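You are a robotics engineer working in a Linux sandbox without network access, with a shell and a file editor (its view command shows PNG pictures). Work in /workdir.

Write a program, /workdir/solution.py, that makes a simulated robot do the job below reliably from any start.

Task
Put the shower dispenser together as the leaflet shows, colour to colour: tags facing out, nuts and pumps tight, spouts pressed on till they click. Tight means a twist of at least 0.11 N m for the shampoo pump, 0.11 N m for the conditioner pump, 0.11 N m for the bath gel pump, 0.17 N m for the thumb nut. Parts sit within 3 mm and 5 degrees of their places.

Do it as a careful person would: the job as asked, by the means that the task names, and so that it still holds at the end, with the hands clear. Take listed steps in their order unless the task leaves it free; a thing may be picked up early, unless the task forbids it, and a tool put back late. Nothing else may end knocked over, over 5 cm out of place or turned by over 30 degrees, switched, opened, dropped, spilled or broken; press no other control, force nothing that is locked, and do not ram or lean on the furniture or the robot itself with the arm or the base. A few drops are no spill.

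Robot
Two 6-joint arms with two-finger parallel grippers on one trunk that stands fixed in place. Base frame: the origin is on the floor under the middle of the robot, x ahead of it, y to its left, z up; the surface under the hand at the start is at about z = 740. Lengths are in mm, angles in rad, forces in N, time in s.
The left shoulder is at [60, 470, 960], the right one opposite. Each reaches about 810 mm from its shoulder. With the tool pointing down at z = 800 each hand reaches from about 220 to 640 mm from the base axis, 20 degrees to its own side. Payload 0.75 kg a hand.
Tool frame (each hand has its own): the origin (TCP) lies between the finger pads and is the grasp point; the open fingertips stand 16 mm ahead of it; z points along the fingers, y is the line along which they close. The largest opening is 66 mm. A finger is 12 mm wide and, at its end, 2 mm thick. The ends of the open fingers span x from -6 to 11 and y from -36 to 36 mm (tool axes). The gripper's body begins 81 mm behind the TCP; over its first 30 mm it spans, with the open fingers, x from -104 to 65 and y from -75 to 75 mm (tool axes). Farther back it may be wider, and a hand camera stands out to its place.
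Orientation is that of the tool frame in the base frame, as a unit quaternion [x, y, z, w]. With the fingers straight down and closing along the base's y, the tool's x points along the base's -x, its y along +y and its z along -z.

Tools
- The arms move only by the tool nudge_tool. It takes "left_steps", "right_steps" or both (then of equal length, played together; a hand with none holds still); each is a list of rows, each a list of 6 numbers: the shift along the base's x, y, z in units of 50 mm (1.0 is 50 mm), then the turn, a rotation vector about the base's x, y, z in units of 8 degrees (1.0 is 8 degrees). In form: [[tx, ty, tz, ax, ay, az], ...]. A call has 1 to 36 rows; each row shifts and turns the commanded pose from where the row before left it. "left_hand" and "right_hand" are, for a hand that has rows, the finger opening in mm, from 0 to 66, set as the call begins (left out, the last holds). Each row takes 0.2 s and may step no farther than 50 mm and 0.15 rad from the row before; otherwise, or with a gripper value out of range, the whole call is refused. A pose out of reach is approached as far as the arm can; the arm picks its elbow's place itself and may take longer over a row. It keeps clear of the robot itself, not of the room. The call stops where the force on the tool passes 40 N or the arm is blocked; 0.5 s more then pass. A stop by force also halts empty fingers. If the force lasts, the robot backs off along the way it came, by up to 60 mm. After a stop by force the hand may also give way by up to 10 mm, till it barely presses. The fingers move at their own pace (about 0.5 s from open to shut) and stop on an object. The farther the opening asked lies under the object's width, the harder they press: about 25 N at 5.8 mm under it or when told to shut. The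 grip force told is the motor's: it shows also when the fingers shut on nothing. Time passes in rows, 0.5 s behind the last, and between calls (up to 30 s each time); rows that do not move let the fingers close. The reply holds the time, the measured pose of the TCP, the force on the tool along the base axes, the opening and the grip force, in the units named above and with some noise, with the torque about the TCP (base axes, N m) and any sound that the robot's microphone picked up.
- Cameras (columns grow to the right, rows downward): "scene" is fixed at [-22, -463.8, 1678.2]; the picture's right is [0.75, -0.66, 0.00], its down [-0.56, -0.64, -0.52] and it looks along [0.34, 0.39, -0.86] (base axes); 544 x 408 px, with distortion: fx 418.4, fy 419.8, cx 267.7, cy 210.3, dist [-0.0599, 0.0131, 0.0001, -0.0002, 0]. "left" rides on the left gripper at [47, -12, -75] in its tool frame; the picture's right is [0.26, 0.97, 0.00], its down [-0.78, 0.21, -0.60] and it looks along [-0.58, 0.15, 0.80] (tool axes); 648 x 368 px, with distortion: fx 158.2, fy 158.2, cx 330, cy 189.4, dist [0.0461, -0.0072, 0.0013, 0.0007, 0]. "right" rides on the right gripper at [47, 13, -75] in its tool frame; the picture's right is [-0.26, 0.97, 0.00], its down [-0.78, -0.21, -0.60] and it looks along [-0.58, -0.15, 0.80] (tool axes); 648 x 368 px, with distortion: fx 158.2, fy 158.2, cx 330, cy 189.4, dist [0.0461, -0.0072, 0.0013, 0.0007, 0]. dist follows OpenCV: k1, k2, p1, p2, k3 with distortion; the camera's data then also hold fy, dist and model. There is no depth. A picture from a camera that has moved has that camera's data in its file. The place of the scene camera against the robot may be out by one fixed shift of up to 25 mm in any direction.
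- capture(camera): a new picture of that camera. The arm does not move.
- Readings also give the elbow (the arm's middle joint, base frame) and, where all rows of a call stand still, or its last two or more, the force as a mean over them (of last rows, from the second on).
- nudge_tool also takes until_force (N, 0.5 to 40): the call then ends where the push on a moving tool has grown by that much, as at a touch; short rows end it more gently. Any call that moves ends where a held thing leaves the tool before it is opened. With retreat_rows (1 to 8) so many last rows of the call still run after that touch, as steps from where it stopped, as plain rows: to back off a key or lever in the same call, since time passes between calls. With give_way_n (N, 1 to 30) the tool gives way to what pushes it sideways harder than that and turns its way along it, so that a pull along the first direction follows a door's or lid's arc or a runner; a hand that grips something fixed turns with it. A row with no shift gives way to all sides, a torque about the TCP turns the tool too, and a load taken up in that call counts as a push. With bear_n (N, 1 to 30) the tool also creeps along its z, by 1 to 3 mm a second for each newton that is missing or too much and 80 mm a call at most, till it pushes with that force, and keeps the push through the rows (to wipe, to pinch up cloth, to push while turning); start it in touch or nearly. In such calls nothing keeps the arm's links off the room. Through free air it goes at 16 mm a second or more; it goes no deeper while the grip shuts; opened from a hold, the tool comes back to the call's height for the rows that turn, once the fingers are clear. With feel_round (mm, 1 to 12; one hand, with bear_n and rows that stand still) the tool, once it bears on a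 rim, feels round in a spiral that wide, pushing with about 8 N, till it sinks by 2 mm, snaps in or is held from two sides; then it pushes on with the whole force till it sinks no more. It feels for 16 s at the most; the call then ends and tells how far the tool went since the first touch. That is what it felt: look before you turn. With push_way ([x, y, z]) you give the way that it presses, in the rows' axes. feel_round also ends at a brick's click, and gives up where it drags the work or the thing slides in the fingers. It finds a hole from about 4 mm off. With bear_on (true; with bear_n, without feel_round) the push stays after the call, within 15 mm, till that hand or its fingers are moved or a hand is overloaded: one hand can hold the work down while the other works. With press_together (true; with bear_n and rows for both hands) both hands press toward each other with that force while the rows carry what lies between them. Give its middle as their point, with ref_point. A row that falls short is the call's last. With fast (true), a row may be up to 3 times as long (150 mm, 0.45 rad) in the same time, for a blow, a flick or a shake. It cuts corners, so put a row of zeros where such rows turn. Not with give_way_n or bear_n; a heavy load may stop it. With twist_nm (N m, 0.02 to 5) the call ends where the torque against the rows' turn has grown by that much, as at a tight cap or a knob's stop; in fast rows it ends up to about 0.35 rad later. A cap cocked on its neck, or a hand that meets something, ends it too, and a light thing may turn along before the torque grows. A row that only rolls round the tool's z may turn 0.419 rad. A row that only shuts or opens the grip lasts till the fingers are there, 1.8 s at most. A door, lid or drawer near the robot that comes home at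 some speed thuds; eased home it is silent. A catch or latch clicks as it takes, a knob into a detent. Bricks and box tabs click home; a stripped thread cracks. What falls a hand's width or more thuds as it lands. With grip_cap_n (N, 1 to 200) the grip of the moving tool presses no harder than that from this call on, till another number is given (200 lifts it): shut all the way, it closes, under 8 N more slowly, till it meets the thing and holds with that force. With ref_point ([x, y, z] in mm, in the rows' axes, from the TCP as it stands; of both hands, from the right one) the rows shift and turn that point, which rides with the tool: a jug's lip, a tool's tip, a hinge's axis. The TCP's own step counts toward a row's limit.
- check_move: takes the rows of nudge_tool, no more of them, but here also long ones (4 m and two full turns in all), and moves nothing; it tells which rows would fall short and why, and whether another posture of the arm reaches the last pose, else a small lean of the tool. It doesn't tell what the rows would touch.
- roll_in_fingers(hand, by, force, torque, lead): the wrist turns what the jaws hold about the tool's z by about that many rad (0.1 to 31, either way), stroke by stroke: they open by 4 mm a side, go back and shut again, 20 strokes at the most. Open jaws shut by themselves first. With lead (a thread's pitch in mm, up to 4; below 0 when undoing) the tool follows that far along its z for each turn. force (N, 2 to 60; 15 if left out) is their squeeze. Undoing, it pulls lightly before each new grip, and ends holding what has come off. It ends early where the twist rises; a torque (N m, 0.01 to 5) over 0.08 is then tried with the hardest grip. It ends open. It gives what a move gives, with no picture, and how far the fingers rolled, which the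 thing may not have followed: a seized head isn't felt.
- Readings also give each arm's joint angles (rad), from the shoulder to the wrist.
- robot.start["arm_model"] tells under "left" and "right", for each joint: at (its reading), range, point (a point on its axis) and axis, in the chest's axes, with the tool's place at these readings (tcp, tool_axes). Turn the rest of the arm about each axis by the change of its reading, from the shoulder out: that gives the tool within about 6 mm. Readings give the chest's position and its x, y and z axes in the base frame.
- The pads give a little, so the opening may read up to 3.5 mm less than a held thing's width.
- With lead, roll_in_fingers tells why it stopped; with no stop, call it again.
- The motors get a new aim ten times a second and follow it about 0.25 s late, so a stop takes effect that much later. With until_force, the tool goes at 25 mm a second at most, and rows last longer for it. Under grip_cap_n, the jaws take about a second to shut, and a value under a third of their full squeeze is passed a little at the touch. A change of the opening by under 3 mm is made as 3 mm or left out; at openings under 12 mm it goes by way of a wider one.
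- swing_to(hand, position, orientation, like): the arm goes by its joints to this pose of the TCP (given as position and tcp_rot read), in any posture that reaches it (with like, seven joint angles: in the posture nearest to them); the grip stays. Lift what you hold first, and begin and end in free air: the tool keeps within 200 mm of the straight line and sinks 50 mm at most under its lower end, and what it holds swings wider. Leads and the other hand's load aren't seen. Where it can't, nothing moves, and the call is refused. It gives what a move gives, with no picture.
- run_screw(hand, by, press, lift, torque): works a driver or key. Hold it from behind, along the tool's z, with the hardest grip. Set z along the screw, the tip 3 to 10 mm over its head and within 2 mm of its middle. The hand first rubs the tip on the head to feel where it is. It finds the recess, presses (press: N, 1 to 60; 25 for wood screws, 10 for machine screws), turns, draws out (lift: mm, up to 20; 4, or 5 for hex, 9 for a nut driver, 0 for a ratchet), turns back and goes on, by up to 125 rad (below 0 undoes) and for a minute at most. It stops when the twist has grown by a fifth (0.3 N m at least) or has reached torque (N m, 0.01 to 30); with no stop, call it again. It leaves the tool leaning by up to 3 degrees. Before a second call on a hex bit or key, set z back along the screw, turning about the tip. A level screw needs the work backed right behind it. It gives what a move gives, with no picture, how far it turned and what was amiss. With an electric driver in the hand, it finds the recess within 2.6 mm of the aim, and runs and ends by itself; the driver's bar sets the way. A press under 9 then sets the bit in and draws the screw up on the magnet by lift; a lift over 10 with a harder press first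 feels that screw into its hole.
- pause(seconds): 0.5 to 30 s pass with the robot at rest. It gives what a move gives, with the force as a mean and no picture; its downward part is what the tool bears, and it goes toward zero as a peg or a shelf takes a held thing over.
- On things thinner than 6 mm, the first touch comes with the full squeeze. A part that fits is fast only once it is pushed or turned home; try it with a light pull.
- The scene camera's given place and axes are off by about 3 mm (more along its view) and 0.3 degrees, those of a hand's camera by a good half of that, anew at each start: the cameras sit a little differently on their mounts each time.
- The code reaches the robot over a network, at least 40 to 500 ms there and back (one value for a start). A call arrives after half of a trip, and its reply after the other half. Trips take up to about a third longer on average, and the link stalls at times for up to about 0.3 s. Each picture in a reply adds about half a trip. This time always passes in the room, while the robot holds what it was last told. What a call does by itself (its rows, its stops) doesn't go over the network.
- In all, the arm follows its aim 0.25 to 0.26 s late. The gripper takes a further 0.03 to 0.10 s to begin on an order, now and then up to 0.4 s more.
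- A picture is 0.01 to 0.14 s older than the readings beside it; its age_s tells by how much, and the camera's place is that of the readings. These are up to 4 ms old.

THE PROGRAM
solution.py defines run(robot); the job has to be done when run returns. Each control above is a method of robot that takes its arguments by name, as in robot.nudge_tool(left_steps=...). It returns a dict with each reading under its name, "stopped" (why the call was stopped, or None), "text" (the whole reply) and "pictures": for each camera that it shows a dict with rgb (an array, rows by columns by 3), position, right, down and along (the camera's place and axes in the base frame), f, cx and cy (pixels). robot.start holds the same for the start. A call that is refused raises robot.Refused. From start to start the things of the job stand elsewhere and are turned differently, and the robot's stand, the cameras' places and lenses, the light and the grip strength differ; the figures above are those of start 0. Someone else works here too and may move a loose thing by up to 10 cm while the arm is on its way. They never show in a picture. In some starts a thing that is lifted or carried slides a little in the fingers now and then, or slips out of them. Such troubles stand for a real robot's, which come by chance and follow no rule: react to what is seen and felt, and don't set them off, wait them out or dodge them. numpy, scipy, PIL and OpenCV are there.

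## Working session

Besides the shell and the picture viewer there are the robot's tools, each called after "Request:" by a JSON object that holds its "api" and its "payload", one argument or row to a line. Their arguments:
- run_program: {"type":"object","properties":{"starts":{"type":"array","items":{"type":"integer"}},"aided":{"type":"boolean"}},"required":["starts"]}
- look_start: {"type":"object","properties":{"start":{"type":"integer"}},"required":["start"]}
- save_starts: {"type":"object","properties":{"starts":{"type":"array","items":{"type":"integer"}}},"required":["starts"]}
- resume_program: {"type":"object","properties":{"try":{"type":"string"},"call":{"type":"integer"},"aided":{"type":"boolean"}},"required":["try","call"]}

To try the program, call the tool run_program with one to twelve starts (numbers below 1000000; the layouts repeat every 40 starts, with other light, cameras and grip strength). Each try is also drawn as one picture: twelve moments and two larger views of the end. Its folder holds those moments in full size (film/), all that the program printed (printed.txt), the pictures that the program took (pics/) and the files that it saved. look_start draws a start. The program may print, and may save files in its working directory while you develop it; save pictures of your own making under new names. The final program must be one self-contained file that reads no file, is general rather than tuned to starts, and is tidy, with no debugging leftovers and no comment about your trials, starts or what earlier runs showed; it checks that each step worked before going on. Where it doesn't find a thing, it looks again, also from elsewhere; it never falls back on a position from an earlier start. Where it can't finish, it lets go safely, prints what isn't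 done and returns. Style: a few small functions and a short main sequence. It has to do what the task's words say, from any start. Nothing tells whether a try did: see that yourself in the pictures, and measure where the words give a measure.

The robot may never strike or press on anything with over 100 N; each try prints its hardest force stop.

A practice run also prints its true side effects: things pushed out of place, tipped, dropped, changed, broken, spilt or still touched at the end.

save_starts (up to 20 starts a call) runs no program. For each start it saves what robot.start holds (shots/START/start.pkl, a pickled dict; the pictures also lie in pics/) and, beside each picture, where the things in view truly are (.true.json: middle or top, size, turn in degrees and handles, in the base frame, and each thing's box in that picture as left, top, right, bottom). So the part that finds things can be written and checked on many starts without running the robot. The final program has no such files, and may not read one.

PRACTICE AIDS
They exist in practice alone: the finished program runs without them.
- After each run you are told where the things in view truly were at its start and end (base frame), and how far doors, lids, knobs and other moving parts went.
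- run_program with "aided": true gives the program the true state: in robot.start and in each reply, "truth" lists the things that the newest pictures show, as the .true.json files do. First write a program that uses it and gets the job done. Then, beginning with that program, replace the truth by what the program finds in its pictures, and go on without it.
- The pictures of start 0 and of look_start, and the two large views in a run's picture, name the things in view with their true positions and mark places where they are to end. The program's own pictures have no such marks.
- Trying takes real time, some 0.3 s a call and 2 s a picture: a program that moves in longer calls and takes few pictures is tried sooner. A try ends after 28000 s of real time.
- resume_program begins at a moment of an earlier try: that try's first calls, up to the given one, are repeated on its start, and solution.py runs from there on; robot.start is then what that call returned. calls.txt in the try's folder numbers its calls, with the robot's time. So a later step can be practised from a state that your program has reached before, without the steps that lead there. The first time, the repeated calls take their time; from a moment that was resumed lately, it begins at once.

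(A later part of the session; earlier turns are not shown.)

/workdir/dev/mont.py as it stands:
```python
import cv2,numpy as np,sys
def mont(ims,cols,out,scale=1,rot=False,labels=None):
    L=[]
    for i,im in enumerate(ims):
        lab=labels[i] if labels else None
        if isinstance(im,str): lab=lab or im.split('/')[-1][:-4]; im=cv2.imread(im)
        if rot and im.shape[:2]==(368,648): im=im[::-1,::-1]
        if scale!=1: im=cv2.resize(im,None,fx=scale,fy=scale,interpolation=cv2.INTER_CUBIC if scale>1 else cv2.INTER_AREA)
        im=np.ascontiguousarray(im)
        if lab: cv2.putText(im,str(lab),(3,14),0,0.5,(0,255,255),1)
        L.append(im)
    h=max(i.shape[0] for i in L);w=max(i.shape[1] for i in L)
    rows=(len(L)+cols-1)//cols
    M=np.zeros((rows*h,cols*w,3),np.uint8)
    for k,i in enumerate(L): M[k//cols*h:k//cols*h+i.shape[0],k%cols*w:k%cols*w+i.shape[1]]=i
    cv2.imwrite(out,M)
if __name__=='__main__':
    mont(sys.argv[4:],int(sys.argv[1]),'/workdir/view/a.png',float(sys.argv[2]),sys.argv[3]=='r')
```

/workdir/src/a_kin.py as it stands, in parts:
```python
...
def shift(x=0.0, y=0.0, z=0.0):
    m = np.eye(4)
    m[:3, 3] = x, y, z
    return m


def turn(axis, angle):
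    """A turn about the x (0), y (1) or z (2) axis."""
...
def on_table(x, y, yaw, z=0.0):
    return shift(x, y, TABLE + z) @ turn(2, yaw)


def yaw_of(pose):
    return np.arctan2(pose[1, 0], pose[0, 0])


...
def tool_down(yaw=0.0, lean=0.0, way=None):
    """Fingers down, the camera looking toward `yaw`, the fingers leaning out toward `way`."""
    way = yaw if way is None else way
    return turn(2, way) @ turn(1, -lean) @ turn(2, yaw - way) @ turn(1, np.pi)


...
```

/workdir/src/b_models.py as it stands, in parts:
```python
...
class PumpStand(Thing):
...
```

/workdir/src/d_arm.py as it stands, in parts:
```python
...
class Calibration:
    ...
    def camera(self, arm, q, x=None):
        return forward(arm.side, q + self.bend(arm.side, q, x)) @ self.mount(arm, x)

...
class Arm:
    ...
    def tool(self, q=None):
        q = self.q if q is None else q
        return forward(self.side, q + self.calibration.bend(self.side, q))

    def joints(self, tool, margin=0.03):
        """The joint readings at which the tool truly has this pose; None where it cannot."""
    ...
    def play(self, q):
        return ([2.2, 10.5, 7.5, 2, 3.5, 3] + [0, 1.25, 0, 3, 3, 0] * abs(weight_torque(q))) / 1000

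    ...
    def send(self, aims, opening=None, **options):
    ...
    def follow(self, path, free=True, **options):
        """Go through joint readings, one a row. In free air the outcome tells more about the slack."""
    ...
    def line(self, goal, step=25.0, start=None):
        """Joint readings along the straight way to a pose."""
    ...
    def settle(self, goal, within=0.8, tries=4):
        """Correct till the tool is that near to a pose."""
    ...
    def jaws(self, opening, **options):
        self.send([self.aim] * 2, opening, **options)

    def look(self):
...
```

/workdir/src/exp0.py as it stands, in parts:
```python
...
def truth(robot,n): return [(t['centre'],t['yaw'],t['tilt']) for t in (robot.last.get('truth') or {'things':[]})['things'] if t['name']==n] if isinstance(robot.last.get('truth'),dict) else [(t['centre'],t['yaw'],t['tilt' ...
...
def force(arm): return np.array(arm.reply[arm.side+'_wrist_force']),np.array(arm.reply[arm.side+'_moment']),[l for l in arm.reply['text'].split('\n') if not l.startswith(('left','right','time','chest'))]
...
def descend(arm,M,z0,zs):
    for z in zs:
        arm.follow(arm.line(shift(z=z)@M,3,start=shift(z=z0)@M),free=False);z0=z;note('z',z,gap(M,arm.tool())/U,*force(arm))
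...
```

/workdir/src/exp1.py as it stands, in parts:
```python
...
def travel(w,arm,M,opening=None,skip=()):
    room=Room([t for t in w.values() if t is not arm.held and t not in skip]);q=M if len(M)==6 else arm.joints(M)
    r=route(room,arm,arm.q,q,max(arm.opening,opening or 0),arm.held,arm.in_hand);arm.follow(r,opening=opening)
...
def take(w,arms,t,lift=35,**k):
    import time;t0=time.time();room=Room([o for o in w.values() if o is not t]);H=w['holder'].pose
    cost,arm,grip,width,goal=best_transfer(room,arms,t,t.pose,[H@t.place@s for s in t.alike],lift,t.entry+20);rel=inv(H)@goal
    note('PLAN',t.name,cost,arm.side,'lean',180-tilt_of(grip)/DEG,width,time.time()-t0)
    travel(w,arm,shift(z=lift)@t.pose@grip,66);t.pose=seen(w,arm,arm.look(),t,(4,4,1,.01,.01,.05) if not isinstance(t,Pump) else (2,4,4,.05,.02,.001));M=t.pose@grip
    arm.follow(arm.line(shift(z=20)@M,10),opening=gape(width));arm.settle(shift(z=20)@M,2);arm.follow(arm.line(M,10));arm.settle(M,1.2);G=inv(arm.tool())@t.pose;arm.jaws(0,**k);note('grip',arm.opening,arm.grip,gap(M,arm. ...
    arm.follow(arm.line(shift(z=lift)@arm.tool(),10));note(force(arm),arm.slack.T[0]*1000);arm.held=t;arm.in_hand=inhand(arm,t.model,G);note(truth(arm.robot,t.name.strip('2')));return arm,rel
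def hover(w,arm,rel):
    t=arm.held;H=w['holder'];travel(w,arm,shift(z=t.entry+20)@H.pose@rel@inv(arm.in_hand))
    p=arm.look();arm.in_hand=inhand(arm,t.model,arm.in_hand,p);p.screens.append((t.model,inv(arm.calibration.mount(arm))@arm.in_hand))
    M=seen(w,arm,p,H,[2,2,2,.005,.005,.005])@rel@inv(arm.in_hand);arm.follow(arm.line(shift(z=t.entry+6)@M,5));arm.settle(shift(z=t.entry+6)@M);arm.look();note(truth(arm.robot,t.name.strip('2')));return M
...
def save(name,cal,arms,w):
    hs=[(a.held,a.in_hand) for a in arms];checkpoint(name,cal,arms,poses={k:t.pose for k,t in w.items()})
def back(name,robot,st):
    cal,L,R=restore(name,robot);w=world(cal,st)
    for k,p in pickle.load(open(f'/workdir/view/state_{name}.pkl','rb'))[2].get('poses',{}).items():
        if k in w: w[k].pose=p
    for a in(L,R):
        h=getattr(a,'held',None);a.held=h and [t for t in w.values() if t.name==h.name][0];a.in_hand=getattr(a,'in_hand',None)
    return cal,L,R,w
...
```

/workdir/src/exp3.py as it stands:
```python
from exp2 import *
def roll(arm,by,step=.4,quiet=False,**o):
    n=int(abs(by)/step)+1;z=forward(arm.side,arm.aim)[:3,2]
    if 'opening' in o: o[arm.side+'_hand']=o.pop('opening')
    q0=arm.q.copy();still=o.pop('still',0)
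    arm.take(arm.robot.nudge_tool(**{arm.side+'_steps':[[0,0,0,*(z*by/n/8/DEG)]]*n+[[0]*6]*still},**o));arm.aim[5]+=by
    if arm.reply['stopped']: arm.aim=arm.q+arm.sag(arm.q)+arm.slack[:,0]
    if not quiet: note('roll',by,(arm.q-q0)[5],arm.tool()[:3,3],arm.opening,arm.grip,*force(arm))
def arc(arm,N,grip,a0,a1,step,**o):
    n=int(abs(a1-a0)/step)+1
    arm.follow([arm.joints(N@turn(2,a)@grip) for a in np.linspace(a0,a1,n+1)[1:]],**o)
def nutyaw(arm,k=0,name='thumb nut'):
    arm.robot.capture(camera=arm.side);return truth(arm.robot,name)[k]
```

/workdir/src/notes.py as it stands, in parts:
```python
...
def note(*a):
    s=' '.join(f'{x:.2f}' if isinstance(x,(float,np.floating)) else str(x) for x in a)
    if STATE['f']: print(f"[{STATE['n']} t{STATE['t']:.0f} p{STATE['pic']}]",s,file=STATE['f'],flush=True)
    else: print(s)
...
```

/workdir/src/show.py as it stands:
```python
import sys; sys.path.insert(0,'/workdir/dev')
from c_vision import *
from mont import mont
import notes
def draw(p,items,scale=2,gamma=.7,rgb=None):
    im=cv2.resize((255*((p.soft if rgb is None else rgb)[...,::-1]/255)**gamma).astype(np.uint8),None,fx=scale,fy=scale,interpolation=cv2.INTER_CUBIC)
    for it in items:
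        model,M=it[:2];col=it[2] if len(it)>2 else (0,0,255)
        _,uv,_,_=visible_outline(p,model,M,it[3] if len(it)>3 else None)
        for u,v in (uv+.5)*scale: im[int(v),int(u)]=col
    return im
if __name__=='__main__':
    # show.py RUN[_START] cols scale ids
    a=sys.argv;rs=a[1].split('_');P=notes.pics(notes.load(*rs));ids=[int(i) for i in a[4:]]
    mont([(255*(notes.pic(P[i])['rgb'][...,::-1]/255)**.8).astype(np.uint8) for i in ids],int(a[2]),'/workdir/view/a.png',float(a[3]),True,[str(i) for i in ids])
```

```bash
cd /workdir; cat runs/024_start3/notes.txt | cut -c1-220 | sed 's/^\[[^]]*\] //;s/np.float64//g' | awk '/^roll/{printf "%s ",$0;next}{print}'
```

```text
([253.0, -51.0, 746.0], -166.0, 0)
PLAN thumb nut 1.68 left lean 0.00 24 0.64
seen thumb nut 0.82 62 [-0.42  0.05  0.05  0.01 -0.04  0.12]
settle 0 [-0.21  0.48 -1.4   0.14  0.26 -0.07]
settle 1 [-0.72 -0.48  1.32 -0.15 -0.11  0.07]
grip 23.80 23.60 [ 0.32  0.38 -0.53  0.1   0.1  -0.34]
(array([-0.5,  0.2, -3.7]), array([-0.16, -0.06,  0.02]), []) [  1.36 -12.69   4.59  -3.7    0.74   1.98]
inhand 0.61 52 [ 0.34 -0.78  1.09  0.79 -0.12  0.01]
[([252.0, -50.0, 781.0], -167.0, 0), ([381.0, -224.0, 746.0], -113.0, 0)]
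inhand 0.58 51 [ 0.23 -0.31  0.78  0.55  0.23  0.  ]
seen dispenser holder 0.86 422 [-0.55 -0.16 -0.76  0.1  -0.09 -0.02]
settle 2 [ 0.15 -0.39 -0.35 -0.09  0.   -0.2 ]
[([394.0, 97.0, 888.0], -168.0, 1), ([381.0, -224.0, 746.0], -113.0, 0)]
z 11.50 [ 0.83 -0.82 13.12 -0.32 -0.39  0.25] [ 1.2 -0.2  9.2] [0.14 0.19 0.02] []
circle 1.50 [ 0.43 -0.82 13.31 -0.46 -0.4   0.14] [ 5.3 -5.7  1.5] [0.15 0.09 0.  ] [] ([394.0, 96.0, 884.0], -168.0, 1)
circle 2.50 [-1.68  0.78  8.21 -0.12 -0.16 -0.23] [ 4.9 -5.9  1.4] [ 0.18  0.19 -0.03] [] ([392.0, 98.0, 879.0], -168.0, 0)
([392.0, 98.0, 879.0], -168.0, 0)
roll 2.92 2.91 [395.04 100.42 890.41] 23.10 24.00 [ 2.5  0.4 -6.1] [0.2  0.19 0.06] [] ((157.00000000000003), 880.0)
roll 5.80 5.78 [400.33  98.4  894.28] 22.80 24.40 [ 3.2 -1.  -3.5] [-0.12 -0.12 -0.02] [] ((484.0), 878.0)
roll 5.80 5.79 [399.83  99.   895.18] 22.80 24.20 [ 7.6 -5.3 -0.8] [0.08 0.01 0.04] [] ((805.0), 877.0)
roll 5.80 1.23 [393.98  96.   899.07] 0.00 19.40 [-1.4  0.3 -0.8] [-0.08 -0.02  0.03] ['stopped in row 4 (left hand): the held thing left the tool; the commanded pose is now the measured one'] ((846.0), 877.0)
roll 10.36 6.11 [393.91  97.49 901.36] 0.00 19.20 [-3.1  5.5 -1.1] [-0.14 -0.04  0.02] [] ((1220.0), 877.0)
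roll 5.80 5.79 [393.51  96.48 901.16] 0.00 18.40 [-2.4  3.2 -1.1] [-0.03 -0.09 -0.03] [] ((1524.0), 877.0)
roll 0.10 0.09 [393.75  96.19 903.9 ] 0.00 19.00 [-4.7  4.9 -1. ] [-0.12 -0.12  0.04] [] ((1448.0), 877.0)
roll 0.10 0.10 [394.15  95.59 903.89] 0.00 19.00 [-1.7  1.7 -0.2] [-0.06 -0.12 -0.01] [] ((1448.0), 877.0)
roll 0.10 0.09 [394.36  96.6  903.82] 0.00 19.10 [-3.5  3.9 -0.6] [-0.14 -0.09  0.06] [] ((1448.0), 877.0)
roll 0.10 0.11 [394.86  96.5  903.82] 0.00 19.10 [-4.1  3.8 -0.9] [-0.13 -0.12  0.03] [] ((1448.0), 877.0)
roll 0.10 0.10 [394.55  96.09 903.11] 0.00 19.10 [-0.6  1.  -0.3] [-0.05 -0.1   0.  ] [] ((1448.0), 877.0)
roll 0.10 0.09 [394.96  96.89 902.94] 0.00 18.90 [0.4 0.7 0.7] [0.17 0.13 0.  ] [] ((1448.0), 877.0)
roll 0.10 0.10 [394.87  96.29 903.24] 0.00 18.80 [-1.6  1.9  0. ] [-0.15 -0.09  0.03] [] ((1448.0), 877.0)
roll 0.10 0.10 [394.38  96.29 903.15] 0.00 19.20 [-3.6  3.4  0. ] [-0.11 -0.09  0.01] [] ((1448.0), 877.0)
roll 0.10 0.10 [394.18  96.89 902.16] 0.00 18.70 [-3.4  4.7 -1.2] [-0.12 -0.1   0.04] [] ((1448.0), 877.0)
roll 0.10 0.10 [394.29  96.29 902.06] 0.00 18.40 [-2.   2.2  0.6] [ 0.02 -0.04 -0.02] [] ((1448.0), 877.0)
roll 0.10 0.10 [394.98  96.18 901.16] 0.00 19.00 [ 0.5 -0.9  2.1] [0.03 0.04 0.  ] [] ((1448.0), 877.0)
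roll 0.10 0.10 [393.99  97.09 901.07] 0.00 19.20 [-1.9  1.6 -0.3] [0.05 0.08 0.  ] [] ((1448.0), 877.0)
roll 0.10 0.10 [394.09  96.89 901.07] 0.00 19.00 [-1.4  0.4  0.7] [ 0.11  0.06 -0.02] [] ((1448.0), 877.0)
roll 0.10 0.10 [394.09  96.69 900.97] 0.00 18.70 [-1.2  1.   0.5] [0.07 0.09 0.05] [] ((1448.0), 877.0)
roll 0.10 0.10 [394.19  96.59 900.98] 0.00 19.00 [-1.1  0.5  0.1] [0.08 0.07 0.  ] [] ((1448.0), 877.0)
roll 0.10 0.10 [394.59  96.09 901.07] 0.00 19.10 [ 0.6 -1.7  0.8] [0.1  0.09 0.  ] [] ((1448.0), 877.0)
roll 0.10 0.10 [394.5   96.18 900.79] 0.00 18.90 [ 1.9 -0.4  2.2] [0.15 0.07 0.05] [] ((1448.0), 877.0)
roll 0.10 0.10 [394.5   96.18 900.79] 0.00 18.70 [ 0.1 -1.1  0.4] [0.06 0.07 0.  ] [] ((1448.0), 877.0)
roll 0.10 0.10 [395.5   96.28 899.68] 0.00 19.20 [ 1.4 -1.9  0.5] [ 0.   -0.05  0.  ] [] ((1448.0), 877.0)
roll 0.10 0.10 [395.29  96.38 899.48] 0.00 19.00 [ 2.  -1.4  1. ] [0.05 0.05 0.03] [] ((1448.0), 877.0)
roll 0.10 0.10 [395.    96.48 899.18] 0.00 19.30 [ 2.7 -2.8  0.4] [0.05 0.06 0.04] [] ((1448.0), 877.0)
roll 0.10 0.09 [394.61  96.07 899.  ] 0.00 19.20 [ 4.7 -4.4  5.5] [0.16 0.22 0.  ] [] ((1448.0), 877.0)
roll 0.10 0.11 [394.21  95.67 899.09] 0.00 19.50 [-0.4  0.9 -0.1] [-0.05  0.03  0.02] [] ((1448.0), 877.0)
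roll 0.10 0.10 [394.21  95.67 899.09] 0.00 18.90 [ 1.8 -2.5 -0.2] [ 0.    0.01 -0.01] [] ((1448.0), 877.0)
roll 0.10 0.10 [394.12  95.77 898.99] 0.00 18.90 [ 2.  -2.9  1.4] [ 0.05  0.   -0.01] [] ((1448.0), 877.0)
roll 0.10 0.10 [393.92  94.86 899.18] 0.00 19.00 [ 0.9 -2.5  2.3] [ 0.02 -0.02  0.01] [] ((1448.0), 877.0)
roll 0.10 0.10 [393.52  94.46 899.18] 0.00 18.90 [ 1.  -1.9  4.6] [ 0.04 -0.02 -0.04] [] ((1448.0), 877.0)
roll 0.10 0.10 [393.22  94.46 899.17] 0.00 19.00 [-0.5 -0.7  1. ] [0.06 0.06 0.03] [] ((1448.0), 877.0)
roll 0.10 0.11 [393.49  94.26 899.04] 0.00 19.30 [ 2.6 -3.5  6.8] [0.23 0.16 0.04] [] ((1448.0), 877.0)
roll 0.10 0.09 [392.8   93.95 899.03] 0.00 18.80 [ 1.5 -2.8  3.5] [ 0.01  0.   -0.03] [] ((1448.0), 877.0)
roll 0.10 0.10 [392.29  93.74 898.82] 0.00 18.40 [ 3.4 -4.7  7. ] [0.2  0.19 0.08] [] ((1448.0), 877.0)
roll 0.10 0.11 [391.78  93.44 898.9 ] 0.00 19.40 [ 1.4 -4.8  4.2] [0.11 0.03 0.  ] [] ((1448.0), 877.0)
roll 0.10 0.10 [391.69  93.04 899.  ] 0.00 18.60 [ 1.7 -3.5  4. ] [0.15 0.05 0.01] [] ((1448.0), 877.0)
roll 0.10 0.10 [393.48  94.94 899.21] 0.00 18.90 [ 0.3 -1.3 -0.4] [0.07 0.04 0.02] [] ((1448.0), 877.0)
roll 0.10 0.10 [393.67  95.14 899.11] 0.00 19.30 [ 0.  -0.3  0.9] [ 0.04 -0.02 -0.01] [] ((1448.0), 877.0)
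roll 0.10 0.10 [393.67  95.25 899.11] 0.00 18.30 [-0.7 -0.7  0.2] [ 0.01 -0.04  0.02] [] ((1448.0), 877.0)
roll 0.10 0.10 [393.77  95.55 899.11] 0.00 18.70 [ 0.2 -0.5  0.1] [ 0.04 -0.03  0.03] [] ((1448.0), 877.0)
roll 0.10 0.10 [394.05  95.25 898.98] 0.00 18.90 [ 2.2 -2.8  7.2] [0.23 0.12 0.04] [] ((1448.0), 877.0)
roll 0.10 0.10 [393.85  95.24 899.08] 0.00 18.50 [ 1.7 -2.1  1.4] [ 0.   -0.01 -0.03] [] ((1448.0), 877.0)
roll 0.10 0.10 [393.75  95.44 898.98] 0.00 19.30 [ 2.2 -2.6  1.9] [0.09 0.03 0.02] [] ((1448.0), 877.0)
roll 0.10 0.10 [393.75  95.44 899.08] 0.00 19.10 [ 0.  -0.5  0.9] [ 0.02 -0.01 -0.03] [] ((1448.0), 877.0)
roll 0.10 0.10 [393.55  95.55 898.98] 0.00 18.60 [ 1.  -2.6  1.5] [0.12 0.03 0.01] [] ((1448.0), 877.0)
roll 0.10 0.10 [393.43  95.75 899.06] 0.00 18.70 [-0.4  0.6 -0.6] [-0.02  0.01 -0.01] [] ((1448.0), 877.0)
roll 0.10 0.10 [393.53  95.75 899.16] 0.00 18.60 [-0.8  1.4 -0.6] [-0.09 -0.09  0.01] [] ((1448.0), 877.0)
roll 0.10 0.10 [393.53  95.95 899.26] 0.00 18.60 [-2.3  2.3 -0.9] [-0.1  -0.06  0.04] [] ((1448.0), 877.0)
roll 0.10 0.11 [394.2   96.26 899.24] 0.00 19.10 [ 1.  -0.3  0.2] [0.03 0.07 0.03] [] ((1448.0), 877.0)
roll 0.10 0.10 [394.3   96.26 899.23] 0.00 19.10 [0.2 0.8 0. ] [-0.02 -0.02  0.02] [] ((1448.0), 877.0)
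roll 0.10 0.10 [394.4   96.16 899.34] 0.00 19.20 [-2.   2.6  0.3] [-0.08 -0.01  0.01] [] ((1448.0), 877.0)
roll 0.10 0.11 [393.7   96.46 899.63] 0.00 18.80 [-2.4  1.9 -0.3] [-0.09 -0.1   0.02] [] ((1448.0), 877.0)
roll 0.10 0.10 [393.9   96.46 899.63] 0.00 19.10 [0.  0.1 1.1] [0.07 0.02 0.01] [] ((1448.0), 877.0)
roll 0.10 0.10 [393.9   96.57 899.63] 0.00 18.70 [0.1 0.2 0.3] [0.08 0.01 0.02] [] ((1448.0), 877.0)
roll 0.10 0.10 [393.5   96.77 900.13] 0.00 18.30 [-4.5  4.5 -0.6] [-0.06 -0.09  0.03] [] ((1448.0), 877.0)
roll 0.10 0.10 [393.6   96.67 900.63] 0.00 19.10 [-2.8  1.4 -0.7] [-0.03 -0.03  0.03] [] ((1448.0), 877.0)
roll 0.10 0.11 [393.5   96.57 900.83] 0.00 18.60 [-1.6  1.4  0. ] [ 0.01 -0.01  0.01] [] ((1448.0), 877.0)
roll 0.10 0.09 [393.91  97.18 901.75] 0.00 18.50 [-0.6  0.5  1.7] [0.12 0.1  0.03] [] ((1448.0), 877.0)
roll 0.10 0.10 [394.1   95.98 903.12] 0.00 18.80 [-1.7  1.4  0.7] [0.11 0.03 0.02] [] ((1448.0), 877.0)
```

```bash
cd /workdir/src; cat >> exp3.py <<'E'
def rest(arm,q=None,**o):
    q=arm.q if q is None else q
    arm.heading=np.zeros(6);arm.send([q+arm.sag(q)+arm.slack[:,0]]*2,**o)
def swing(arm,N,grip,a0,a1,step=.14,**o):
    n=int(abs(a1-a0)/step)+1
    Q=[arm.joints(N@turn(2,a)@grip) for a in np.linspace(a0,a1,n+1)];aims=[]
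    for a,b in zip(Q,Q[1:]):
        arm.heading=np.clip((b-a)/abs(a1-a0)*n/.02,-1,1);aims.append(b+arm.sag(b)+arm.slack[:,0]+arm.slack[:,1]*arm.heading*arm.play(b))
    arm.send(aims,**o)
E
cat > exp.py <<'E'
from exp3 import *
def run(robot):
    cal,L,R,w=back('cal',robot,3);t=w['nut']
    travel(w,L,shift(z=60)@t.pose@shift()@inv(turn(2,yaw_of(t.pose)))@tool_down(-1));y=nutyaw(L);t.pose=on_table(*y[0][:2],y[1]*DEG);note(y)
    t=w['nut'];arm,rel=take(w,[L,R],t);M=hover(w,arm,rel)
    descend(arm,M,16,[11.5])
    for r in (1.5,2.5,3.5):
        if arm.tool()[2,3]-M[2,3]<9: break
        arm.follow([arm.joints(shift(r*np.cos(a),r*np.sin(a),8)@M) for a in np.linspace(0,2*np.pi,13)]+[arm.joints(shift(z=8)@M)],free=False);note('circle',r,gap(M,arm.tool())/U,*force(arm),nutyaw(arm))
    if arm.tool()[2,3]-M[2,3]>9.5: return
    y0=nutyaw(arm);note(y0);tot=0;last=y0[1]
    def ang(exp):
        nonlocal tot,last
        y=nutyaw(arm);d=(last-y[1]-exp/DEG+300)%360-300+exp/DEG;tot+=d;last=y[1];return round(float(tot)),y[0]
    rest(arm,opening=36);N=shift(y0[0][0]+.6,y0[0][1]+.7,873)@turn(2,-.84);grip=shift(z=16)@tool_down();a=0
    for k in range(6):
        swing(arm,N,grip,a,2.8);note('back',gap(N@turn(2,2.8)@grip,arm.tool())/U);arm.settle(N@turn(2,2.8)@grip,1.2);rest(arm,opening=0);swing(arm,N,grip,2.8,-2.8);a=-2.8
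        note(ang(5.6),gap(N@turn(2,a)@grip,arm.tool())/U,*force(arm));arm.jaws(36);N=shift(z=-.9)@N
    save('bare',cal,(L,R),w);stall=0
    for k in range(12):
        swing(arm,N,grip,a,.5);a=.5;arm.settle(N@turn(2,a)@grip,1.2);rest(arm,opening=0);t0=tot;out=[]
        for j in range(8):
            swing(arm,N,grip,a,a-.1,.05);a-=.1;out.append((ang(.1)[0],float(force(arm)[1][2]),arm.opening))
        note(out,ang(0));arm.jaws(36);stall+=tot-t0<10
        if stall>1: break
E
```

```text
(no output)
```

Request:
{"api": "resume_program", "payload": {
  "try": "022_start3",
  "call": 32,
  "aided": true
}}

```text
start 3: the program ran to its end; ended at 359 s after 208 calls; force stops 0; side effects: dp nut0 is still touched; picture: runs/025_start3/film.png
truly, at the start (base frame, mm): dispenser holder middle [392.0, -30.0, 809.0], turned -88.0 degrees; shampoo refill middle [534.0, 307.0, 809.0], turned -105.0 degrees; shampoo tag middle [416.0, 359.0, 762.0], turned -112.0 degrees; conditioner refill middle [553.0, -21.0, 809.0], turned 81.0 degrees; conditioner tag middle [358.0, 215.0, 762.0], turned -112.0 degrees; bath gel refill middle [528.0, 154.0, 809.0], turned 64.0 degrees; bath gel tag middle [387.0, 287.0, 762.0], turned -112.0 degrees; lock plate middle [276.0, 266.0, 755.0], turned -85.0 degrees; shampoo pump middle [554.0, -160.0, 751.0], turned -162.0 degrees; shampoo spout middle [314.0, -464.0, 750.0], turned -21.0 degrees; conditioner pump middle [320.0, -212.0, 754.0], turned -38.0 degrees; conditioner spout middle [601.0, -341.0, 750.0], turned -151.0 degrees; bath gel pump middle [399.0, -525.0, 751.0], turned 158.0 degrees; bath gel spout middle [494.0, -493.0, 750.0], turned 67.0 degrees; thumb nut middle [284.0, 42.0, 746.0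], turned -151.0 degrees; thumb nut middle [381.0, -224.0, 746.0], turned -113.0 degrees
truly, at the end (base frame, mm): dispenser holder middle [395.0, -31.0, 809.0], turned -90.0 degrees; shampoo refill middle [534.0, 307.0, 809.0], turned -105.0 degrees; shampoo tag middle [416.0, 359.0, 762.0], turned -112.0 degrees; conditioner refill middle [553.0, -21.0, 809.0], turned 81.0 degrees; conditioner tag middle [358.0, 215.0, 762.0], turned -112.0 degrees; bath gel refill middle [528.0, 154.0, 809.0], turned 64.0 degrees; lock plate middle [276.0, 266.0, 755.0], turned -85.0 degrees; shampoo pump middle [554.0, -160.0, 751.0], turned -162.0 degrees; shampoo spout middle [314.0, -464.0, 750.0], turned -21.0 degrees; conditioner pump middle [320.0, -212.0, 754.0], turned -38.0 degrees; conditioner spout middle [601.0, -341.0, 750.0], turned -151.0 degrees; bath gel pump middle [399.0, -525.0, 751.0], turned 158.0 degrees; bath gel spout middle [494.0, -493.0, 750.0], turned 67.0 degrees; thumb nut middle [400.0, 97.0, 873.0], turned -169.0 degrees; thumb nut middle [381.0, -224.0, 746.0], turned -113.0 degrees; tag stand middle [387.0, 287.0, 747.0], turned -112.0 degrees
```

```bash
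cd /workdir; cat runs/025_start3/notes.txt | sed -n '/ z 11/,$p' | cut -c1-260 | sed 's/^\[[^]]*\] //;s/np.float64//g' | head -70
```

```text
z 11.50 [-0.56  0.29 12.05  0.03  0.06  0.04] [ 0.3 -1.7  1. ] [0.11 0.07 0.02] []
circle 1.50 [-0.98  0.79  7.65  0.16  0.   -0.02] [ 4.5 -3.9 -2.2] [ 0.19  0.1  -0.01] [] ([392.0, 98.0, 879.0], -167.0, 0)
([392.0, 98.0, 879.0], -167.0, 0)
back [-0.36 -0.09 -8.61 -0.09  0.63 -0.19]
settle 1 [-0.09 -0.19 -0.79  0.37 -0.1  -0.04]
(325, [392.0, 98.0, 879.0]) [ 0.7   0.49  0.02 -0.17 -0.31  0.26] [ 1.6 -1.2  0.1] [0.23 0.   0.01] []
back [-0.01 -0.91  1.98 -0.59 -0.07 -0.32]
settle 3 [ 0.52  0.3   1.6   0.18 -0.32  0.  ]
(649, [391.0, 98.0, 878.0]) [ 0.18  0.6  -2.29 -0.1   0.04  0.24] [ 2.6 -1.3 -5.9] [0.14 0.03 0.03] []
back [-0.43  0.1  -0.21 -0.31  0.24 -0.14]
settle 0 [ 0.43 -0.1   0.21  0.31 -0.24  0.14]
(974, [392.0, 98.0, 877.0]) [ 0.09  0.99 -0.79 -0.09 -0.19  0.29] [ 0.8 -0.1  0.2] [ 0.22 -0.03  0.01] []
back [ 0.07 -0.51  1.18 -0.56 -0.06  0.01]
settle 0 [-0.07  0.51 -1.18  0.56  0.06 -0.01]
(1296, [393.0, 98.0, 876.0]) [ 1.77  0.48  0.4  -0.42 -0.48  0.14] [ 3.1 -2.3 -0.2] [ 0.16 -0.06  0.02] []
back [-0.42 -0.41  1.59 -0.37 -0.   -0.26]
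settle 0 [ 0.42  0.41 -1.59  0.37  0.    0.26]
(1618, [392.0, 98.0, 875.0]) [ 1.48  0.69  0.9  -0.31 -0.41  0.26] [ 2.3 -0.7  2.1] [ 0.13 -0.15  0.06] []
back [-0.02 -0.72  2.08 -0.54 -0.28 -0.47]
settle 0 [ 0.02  0.72 -2.08  0.54  0.28  0.47]
(1940, [393.0, 98.0, 874.0]) [ 2.46  0.79  1.29 -0.42 -0.37  0.16] [ 2.8 -2.6  0. ] [ 0.27 -0.03  0.01] []
CHECKPOINT bare
settle 1 [-0.67  0.2  -0.01  0.11  0.02 -0.38]
[(1946, 0.06, 22.8), (1952, 0.05, 22.8), (1957, 0.05, 22.8), (1963, 0.02, 22.8), (1969, 0.02, 22.8), (1975, -0.01, 22.8), (1981, 0.01, 22.8), (1987, -0.01, 22.8)] (1987, [392.0, 98.0, 874.0])
settle 0 [-0.17 -0.09  0.1   0.13  0.04  0.17]
[(1993, 0.08, 23.8), (1998, 0.03, 23.8), (2004, 0.05, 23.8), (2009, 0.02, 23.8), (2015, 0.06, 23.8), (2021, 0.02, 23.8), (2027, 0.05, 23.8), (2032, 0.07, 23.8)] (2032, [392.0, 98.0, 874.0])
settle 1 [-0.07 -0.4   0.88 -0.08 -0.24 -0.18]
[(2040, 0.03, 23.8), (2046, 0.04, 23.8), (2051, 0.05, 23.8), (2057, 0.04, 23.8), (2062, 0.03, 23.8), (2068, 0.07, 23.8), (2074, 0.06, 23.8), (2080, 0.05, 23.8)] (2080, [391.0, 98.0, 874.0])
settle 0 [ 1.03 -0.3   0.2   0.05 -0.29  0.29]
[(2088, 0.03, 23.1), (2094, 0.04, 23.1), (2099, 0.02, 23.1), (2105, 0.06, 23.1), (2111, 0.05, 23.1), (2117, 0.02, 23.1), (2123, 0.04, 23.1), (2128, 0.0, 23.1)] (2128, [391.0, 98.0, 874.0])
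settle 0 [ 0.73  0.2  -0.3   0.14 -0.22  0.15]
[(2135, 0.04, 23.4), (2136, 0.1, 23.1), (2139, 0.14, 23.1), (2144, 0.14, 22.8), (2148, 0.23, 22.8), (2153, 0.26, 22.8), (2158, 0.32, 23.1), (2160, 0.46, 23.1)] (2160, [391.0, 98.0, 873.0])
settle 0 [ 0.74  0.1  -0.69  0.25 -0.43  0.45]
[(2160, 0.29, 23.1), (2160, 0.38, 23.1), (2160, 0.33, 23.8), (2160, 0.19, 23.8), (2161, 0.2, 23.1), (2161, 0.3, 22.8), (2161, 0.18, 22.8), (2161, 0.26, 23.1)] (2161, [395.0, 98.0, 873.0])
settle 1 [ 0.65  0.3   0.72  0.28 -0.35  0.03]
[(2161, 0.23, 23.1), (2161, 0.29, 23.1), (2161, 0.29, 23.4), (2161, 0.21, 22.8), (2161, 0.24, 22.0), (2162, 0.28, 22.0), (2162, 0.49, 21.7), (2162, 0.15, 21.0)] (2162, [400.0, 97.0, 873.0])
```

```bash
cd /workdir/src; cat > exp.py <<'E'
from exp3 import *
def run(robot):
    cal,L,R,w=back('snug',robot,3);arm=L;N=shift(393.6,98.7,867.5)@turn(2,-.84)
    def ang(): return round((-105-nutyaw(arm)[1]+150)%360-150)
    arm.jaws(36);a=0;arm.follow(arm.line(N@shift(z=19)@tool_down()))
    for h,sgn,cnt in [(16.5,1,22),(16.5,-1,10),(14,1,28),(16.5,-1,22),(16.5,1,24)]:
        grip=shift(z=h)@tool_down();swing(arm,N,grip,a,sgn*1.4+.01);a=sgn*1.4
        arm.follow(arm.line(shift(z=3)@N@turn(2,a)@grip));arm.follow(arm.line(N@turn(2,a)@grip),free=h>16)
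        if h>16: arm.settle(N@turn(2,a)@grip,.6)
        rest(arm,opening=0);out=[]
        for j in range(cnt):
            swing(arm,N,grip,a,a-.1*sgn,.05);a-=.1*sgn;f=force(arm);out.append(f'{ang()}:{f[1][2]:.2f}/{f[0][2]:.0f}/{arm.tool()[2,3]-880:.1f}'+''.join(f[2]))
        note(h,sgn,' '.join(out),truth(robot,'lock plate'),truth(robot,'thumb nut')[0]);arm.jaws(36)
E
```

```text
(no output)
```

Request:
{"api": "resume_program", "payload": {
  "try": "018_start3",
  "call": 276,
  "aided": true
}}

```text
start 3: the program ran to its end; ended at 654 s after 242 calls; force stops 0; side effects: dp nut0 is still touched; picture: runs/026_start3/film.png
truly, at the start (base frame, mm): dispenser holder middle [392.0, -30.0, 809.0], turned -88.0 degrees; shampoo refill middle [534.0, 307.0, 809.0], turned -105.0 degrees; shampoo tag middle [416.0, 359.0, 762.0], turned -112.0 degrees; conditioner refill middle [553.0, -21.0, 809.0], turned 81.0 degrees; conditioner tag middle [358.0, 215.0, 762.0], turned -112.0 degrees; bath gel refill middle [528.0, 154.0, 809.0], turned 64.0 degrees; bath gel tag middle [387.0, 287.0, 762.0], turned -112.0 degrees; lock plate middle [276.0, 266.0, 755.0], turned -85.0 degrees; shampoo pump middle [554.0, -160.0, 751.0], turned -162.0 degrees; shampoo spout middle [314.0, -464.0, 750.0], turned -21.0 degrees; conditioner pump middle [320.0, -212.0, 754.0], turned -38.0 degrees; conditioner spout middle [601.0, -341.0, 750.0], turned -151.0 degrees; bath gel pump middle [399.0, -525.0, 751.0], turned 158.0 degrees; bath gel spout middle [494.0, -493.0, 750.0], turned 67.0 degrees; thumb nut middle [284.0, 42.0, 746.0], turned -151.0 degrees; thumb nut middle [381.0, -224.0, 746.0], turned -113.0 degrees
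truly, at the end (base frame, mm): dispenser holder middle [397.0, -31.0, 809.0], turned -91.0 degrees; shampoo refill middle [403.0, 44.0, 817.0], turned 178.0 degrees; shampoo tag middle [352.0, 44.0, 765.0], turned -91.0 degrees; conditioner refill middle [402.0, -31.0, 817.0], turned 91.0 degrees; conditioner tag middle [352.0, -31.0, 765.0], turned -90.0 degrees; bath gel refill middle [401.0, -106.0, 817.0], turned -3.0 degrees; bath gel tag middle [350.0, -106.0, 765.0], turned -90.0 degrees; lock plate middle [402.0, -30.0, 864.0], turned 89.0 degrees; shampoo pump middle [554.0, -160.0, 751.0], turned -162.0 degrees; shampoo spout middle [314.0, -464.0, 750.0], turned -21.0 degrees; conditioner pump middle [320.0, -212.0, 754.0], turned -38.0 degrees; conditioner spout middle [601.0, -341.0, 750.0], turned -151.0 degrees; bath gel pump middle [399.0, -525.0, 751.0], turned 158.0 degrees; bath gel spout middle [494.0, -493.0, 750.0], turned 67.0 degrees; thumb nut middle [403.0, 97.0, 873.0], turned 154.0 degrees; thumb nut middle [381.0, -224.0, 746.0], turned -113.0 degrees
```

```bash
cd /workdir; cat runs/026_start3/notes.txt | sed 's/^\[[^]]*\] //;s/np.float64//g' | head -70
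```

```text
settle 0 [ 0.04 -0.01  0.22 -0.12 -0.22  0.  ]
16.50 1 -63:0.06/-4/3.4 -57:0.05/-0/3.4 -51:0.04/0/3.4 -45:0.05/0/3.3 -40:0.02/-0/3.3 -34:0.04/1/3.3 -28:0.03/-0/3.3 -22:0.00/-3/3.3 -16:0.07/-4/3.3 -11:0.05/-2/3.3 -5:0.05/0/3.3 1:0.05/0/3.3 7:0.06/-0/3.3 13:0.09/-0/3.3 18:0.08/0/3.3 24:0.14/-0/3.3 29:0.19/-0/3.3 34:0.30/-0/3.3 38:0.42/0/3.2 38:0.38/6/3.0 38:0.27/1/3.2 39:0.34/6/3.3 [([397.0, -30.0, 864.0], 92.0, 0)] ([393.0, 98.0, 873.0], -144.0, 0)
settle 3 [-0.46  0.81 -0.56  0.25  0.33  0.02]
16.50 -1 39:-0.19/-0/4.1 39:-0.12/-0/4.2 39:-0.04/0/4.2 39:-0.23/-1/4.3 36:-0.33/2/4.3 30:-0.22/1/4.4 23:-0.15/0/4.4 18:-0.06/-1/4.4 12:-0.07/0/4.4 6:-0.06/-1/4.4 [([397.0, -30.0, 864.0], 92.0, 0)] ([393.0, 98.0, 873.0], -111.0, 0)
14 1 11:0.08/-1/2.8 17:0.11/2/2.8 22:0.16/3/2.7 28:0.19/0/2.8 33:0.28/1/2.7 35:0.36/0/2.7 36:0.29/2/2.7 37:0.27/7/2.8 42:0.17/4/2.8 49:0.21/2/2.7 54:0.20/0/2.5 60:0.23/0/2.5 65:0.27/0/2.5 69:0.25/6/2.5 74:0.22/3/2.5 78:0.22/4/2.9 83:0.28/2/2.9 88:0.30/0/3.0 93:0.35/5/2.6 96:0.22/3/2.6 97:0.32/2/2.8 98:0.11/2/2.8 98:0.21/-0/2.9 99:0.29/3/2.9 100:0.16/4/2.9 100:0.19/0/2.9 100:0.16/0/2.8 100:0.13/1/2.7 [([397.0, -30.0, 864.0], 91.0, 0)] ([394.0, 97.0, 873.0], 155.0, 0)
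settle 2 [ 0.43 -0.01  0.31 -0.29 -0.1   0.26]
16.50 -1 99:-0.30/-2/3.8 99:-0.25/-0/3.9 99:-0.19/0/3.8 99:-0.10/2/3.9 99:-0.05/2/3.9 99:-0.29/1/3.8 99:-0.35/4/3.8 99:-0.26/-1/3.9 99:-0.27/2/3.6 99:-0.25/3/3.6 99:-0.11/2/3.7 99:-0.16/0/3.7 99:-0.24/2/3.7 99:-0.26/1/3.7 99:-0.29/3/3.4 99:-0.42/0/3.5 99:-0.27/-1/3.4 99:-0.33/-0/3.7 99:0.02/5/3.7 99:-0.11/-0/3.6 99:-0.50/0/3.7 99:-0.17/3/3.6 [([397.0, -30.0, 865.0], 91.0, 0)] ([394.0, 97.0, 874.0], 156.0, 0)
settle 3 [ 0.24  0.19 -0.28 -0.1  -0.2   0.17]
STOPPED stopped in row 2 (left hand): the held thing left the tool; the commanded pose is now the measured one
Traceback (most recent call last):
  File "solution.py", line 5, in run
    try: exp.run(notes.Logged(robot))
         ~~~~~~~^^^^^^^^^^^^^^^^^^^^^
  File "/workdir/src/exp.py", line 12, in run
    swing(arm,N,grip,a,a-.1*sgn,.05);a-=.1*sgn;f=force(arm);out.append(f'{ang()}:{f[1][2]:.2f}/{f[0][2]:.0f}/{arm.tool()[2,3]-880:.1f}'+''.join(f[2]))
    ~~~~~^^^^^^^^^^^^^^^^^^^^^^^^^^^
  File "/workdir/src/exp3.py", line 22, in swing
    arm.send(aims,**o)
    ~~~~~~~~^^^^^^^^^^
  File "/workdir/src/d_arm.py", line 113, in send
    raise Trouble(f"the {self.side} arm was stopped: {self.reply['stopped']}")
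d_arm.Trouble: the left arm was stopped: stopped in row 2 (left hand): the held thing left the tool; the commanded pose is now the measured one
```

```bash
cd /workdir/src; cat >> exp3.py <<'E'
def lying(c,head,tilt=83): return shift(*c)@turn(2,head)@turn(1,tilt*DEG)@shift(z=37)
def findpump(w,arm,t):
    c=np.array(TR[t.name]['centre']);a=az(arm,c);travel(w,arm,shift(c[0]-50*np.cos(a),c[1]-50*np.sin(a),900)@tool_down(a),66)
    p=arm.look();c,yaw,tilt=truth(arm.robot,t.name)[0];C=inv(arm.calibration.camera(arm,p.q))
    f=max((Fit([(p,C,None)],t.model,lying(c,h,tilt),(2,5,5,.15,.03,.001),(8,6,4,3,2)) for h in np.arange(18)*20*DEG),key=lambda f:f.share);t.pose=f.pose
    note('pump',f.share,f.count,f.pose[:3,3],f.pose[:3,2],np.arctan2(f.pose[1,2],f.pose[0,2])/DEG,yaw)
def screw(w,arm,N,grip,lo,hi,name,wide,twist,lead,strokes,a):
    for k in range(strokes):
        swing(arm,N,grip,a,hi);arm.settle(N@turn(2,hi)@grip,1.2);rest(arm,opening=0);y0=nutyaw(arm,0,name);a=lo
        try: swing(arm,N,grip,hi,lo,twist_nm=twist);st=0
        except Trouble: st=1;a=yaw_of(inv(N)@arm.tool()@inv(grip))
        note('stroke',a,y0,nutyaw(arm,0,name),arm.opening,gap(N@turn(2,a)@grip,arm.tool())/U,*force(arm));rest(arm,opening=wide);N=shift(z=-lead*(hi-a)/2/np.pi)@N
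        if st: break
    return N,a
E
cat > exp.py <<'E'
from exp3 import *
def run(robot):
    cal,L,R,w=back('plate',robot,3);w['stand']=PumpStand('pump stand',[('white',box(-85,85,-35,35,0,120))]);w['stand'].pose=on_table(488,-350,-90*DEG)
    t=w['pumppink'];findpump(w,R,t);t.place=shift(0,ROW,140);arm,rel=take(w,[R],t);M=hover(w,arm,rel)
    descend(arm,M,t.entry+6,[100,60,30]);arm.look();note(truth(robot,t.name));descend(arm,M,30,[15,10,6,3,0,-3]);arm.look();note(truth(robot,t.name))
    rest(arm,opening=50);arm.follow(arm.line(shift(z=35)@arm.tool()));arm.held=None;arm.look();note(truth(robot,t.name));t.pose=w['holder'].pose@t.place
    save('pumpin',cal,(L,R),w)
E
```

```text
(no output)
```

Request:
{"api": "resume_program", "payload": {
  "try": "016_start3",
  "call": 225,
  "aided": true
}}

```text
start 3: the program ran to its end; ended at 349 s after 12 calls; force stops 1, the hardest at 40 N; side effects: dp pump pink is still touched; picture: runs/027_start3/film.png
truly, at the start (base frame, mm): dispenser holder middle [392.0, -30.0, 809.0], turned -88.0 degrees; shampoo refill middle [534.0, 307.0, 809.0], turned -105.0 degrees; shampoo tag middle [416.0, 359.0, 762.0], turned -112.0 degrees; conditioner refill middle [553.0, -21.0, 809.0], turned 81.0 degrees; conditioner tag middle [358.0, 215.0, 762.0], turned -112.0 degrees; bath gel refill middle [528.0, 154.0, 809.0], turned 64.0 degrees; bath gel tag middle [387.0, 287.0, 762.0], turned -112.0 degrees; lock plate middle [276.0, 266.0, 755.0], turned -85.0 degrees; shampoo pump middle [554.0, -160.0, 751.0], turned -162.0 degrees; shampoo spout middle [314.0, -464.0, 750.0], turned -21.0 degrees; conditioner pump middle [320.0, -212.0, 754.0], turned -38.0 degrees; conditioner spout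 middle [601.0, -341.0, 750.0], turned -151.0 degrees; bath gel pump middle [399.0, -525.0, 751.0], turned 158.0 degrees; bath gel spout middle [494.0, -493.0, 750.0], turned 67.0 degrees; thumb nut middle [284.0, 42.0, 746.0], turned -151.0 degrees; thumb nut middle [381.0, -224.0, 746.0], turned -113.0 degrees
truly, at the end (base frame, mm): dispenser holder middle [392.0, -31.0, 809.0], turned -88.0 degrees; shampoo refill middle [394.0, 45.0, 817.0], turned -180.0 degrees; shampoo tag middle [344.0, 43.0, 765.0], turned -88.0 degrees; conditioner refill middle [397.0, -31.0, 817.0], turned 94.0 degrees; conditioner tag middle [346.0, -33.0, 765.0], turned -88.0 degrees; bath gel refill middle [399.0, -105.0, 817.0], turned -1.0 degrees; bath gel tag middle [348.0, -108.0, 765.0], turned -88.0 degrees; lock plate middle [398.0, -31.0, 864.0], turned 92.0 degrees; shampoo pump middle [554.0, -160.0, 751.0], turned -162.0 degrees; shampoo spout middle [314.0, -464.0, 750.0], turned -21.0 degrees; conditioner pump middle [420.0, -107.0, 967.0], turned 61.0 degrees; conditioner spout middle [601.0, -341.0, 750.0], turned -151.0 degrees; bath gel pump middle [399.0, -525.0, 751.0], turned 158.0 degrees; bath gel spout middle [494.0, -493.0, 750.0], turned 67.0 degrees; thumb nut middle [284.0, 42.0, 746.0], turned -151.0 degrees; thumb nut middle [381.0, -224.0, 746.0], turned -113.0 degrees
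```

```bash
cd /workdir; cat runs/027_start3/notes.txt | sed 's/np.float64//g' | head -70; cd src; python3 show.py 27 2 1 0 1 2 4 5 6 7
```

```text
[4 t333 p0] pump 0.80 157 [ 297.76 -239.58  755.28] [-0.61 -0.79  0.05] -127.51 -38.00
[4 t333 p0] PLAN conditioner pump 7.35 right lean 80.00 33 0.11
[6 t336 p1] seen conditioner pump 0.85 204 [-1.23  0.58  0.83 -0.04 -0.24  0.  ]
[7 t338 p1] settle 0 [-0.89  1.01  0.19  0.14 -0.05  0.05]
[8 t339 p1] settle 0 [ 0.53 -0.5   0.09  0.06 -0.1  -0.3 ]
[9 t341 p1] grip 32.20 24.10 [-1.23  0.19 -0.49  0.02  0.14  0.4 ]
[10 t342 p1] (array([-0.6, -0.4, -4.2]), array([ 0.13, -0.11,  0.01]), []) [ 0.16 -5.74  0.07  1.44 -0.14 -1.26]
[11 t342 p2] inhand 0.73 171 [ 0.27 -0.89 -1.48  0.98  0.29  0.04]
[11 t342 p2] [([320.0, -210.0, 791.0], -39.0, 87)]
[12 t348 p2] STOPPED stopped in row 23 (right hand): the force on the tool passed its limit at 40 N (the readings are from after the stop) (hand on the other arm); the commanded pose is now the measured one
[12 t348 p2] Traceback (most recent call last):
  File "solution.py", line 5, in run
    try: exp.run(notes.Logged(robot))
         ~~~~~~~^^^^^^^^^^^^^^^^^^^^^
  File "/workdir/src/exp.py", line 4, in run
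    t=w['pumppink'];findpump(w,R,t);t.place=shift(0,ROW,140);arm,rel=take(w,[R],t);M=hover(w,arm,rel)
                                                                                     ~~~~~^^^^^^^^^^^
  File "/workdir/src/exp1.py", line 34, in hover
    t=arm.held;H=w['holder'];travel(w,arm,shift(z=t.entry+20)@H.pose@rel@inv(arm.in_hand))
                             ~~~~~~^^^^^^^^^^^^^^^^^^^^^^^^^^^^^^^^^^^^^^^^^^^^^^^^^^^^^^^
  File "/workdir/src/exp1.py", line 22, in travel
    r=route(room,arm,arm.q,q,max(arm.opening,opening or 0),arm.held,arm.in_hand);arm.follow(r,opening=opening)
                                                                                 ~~~~~~~~~~^^^^^^^^^^^^^^^^^^^
  File "/workdir/src/d_arm.py", line 122, in follow
    self.send(aims + aims[-1:], **options)
    ~~~~~~~~~^^^^^^^^^^^^^^^^^^^^^^^^^^^^^
  File "/workdir/src/d_arm.py", line 113, in send
    raise Trouble(f"the {self.side} arm was stopped: {self.reply['stopped']}")
d_arm.Trouble: the right arm was stopped: stopped in row 23 (right hand): the force on the tool passed its limit at 40 N (the readings are from after the stop) (hand on the other arm); the commanded pose is now the measured one
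Traceback (most recent call last):
  File "/workdir/src/show.py", line 15, in <module>
    mont([(255*(notes.pic(P[i])['rgb'][...,::-1]/255)**.8).astype(np.uint8) for i in ids],int(a[2]),'/workdir/view/a.png',float(a[3]),True,[str(i) for i in ids])
                          ~^^^
IndexError: list index out of range
```

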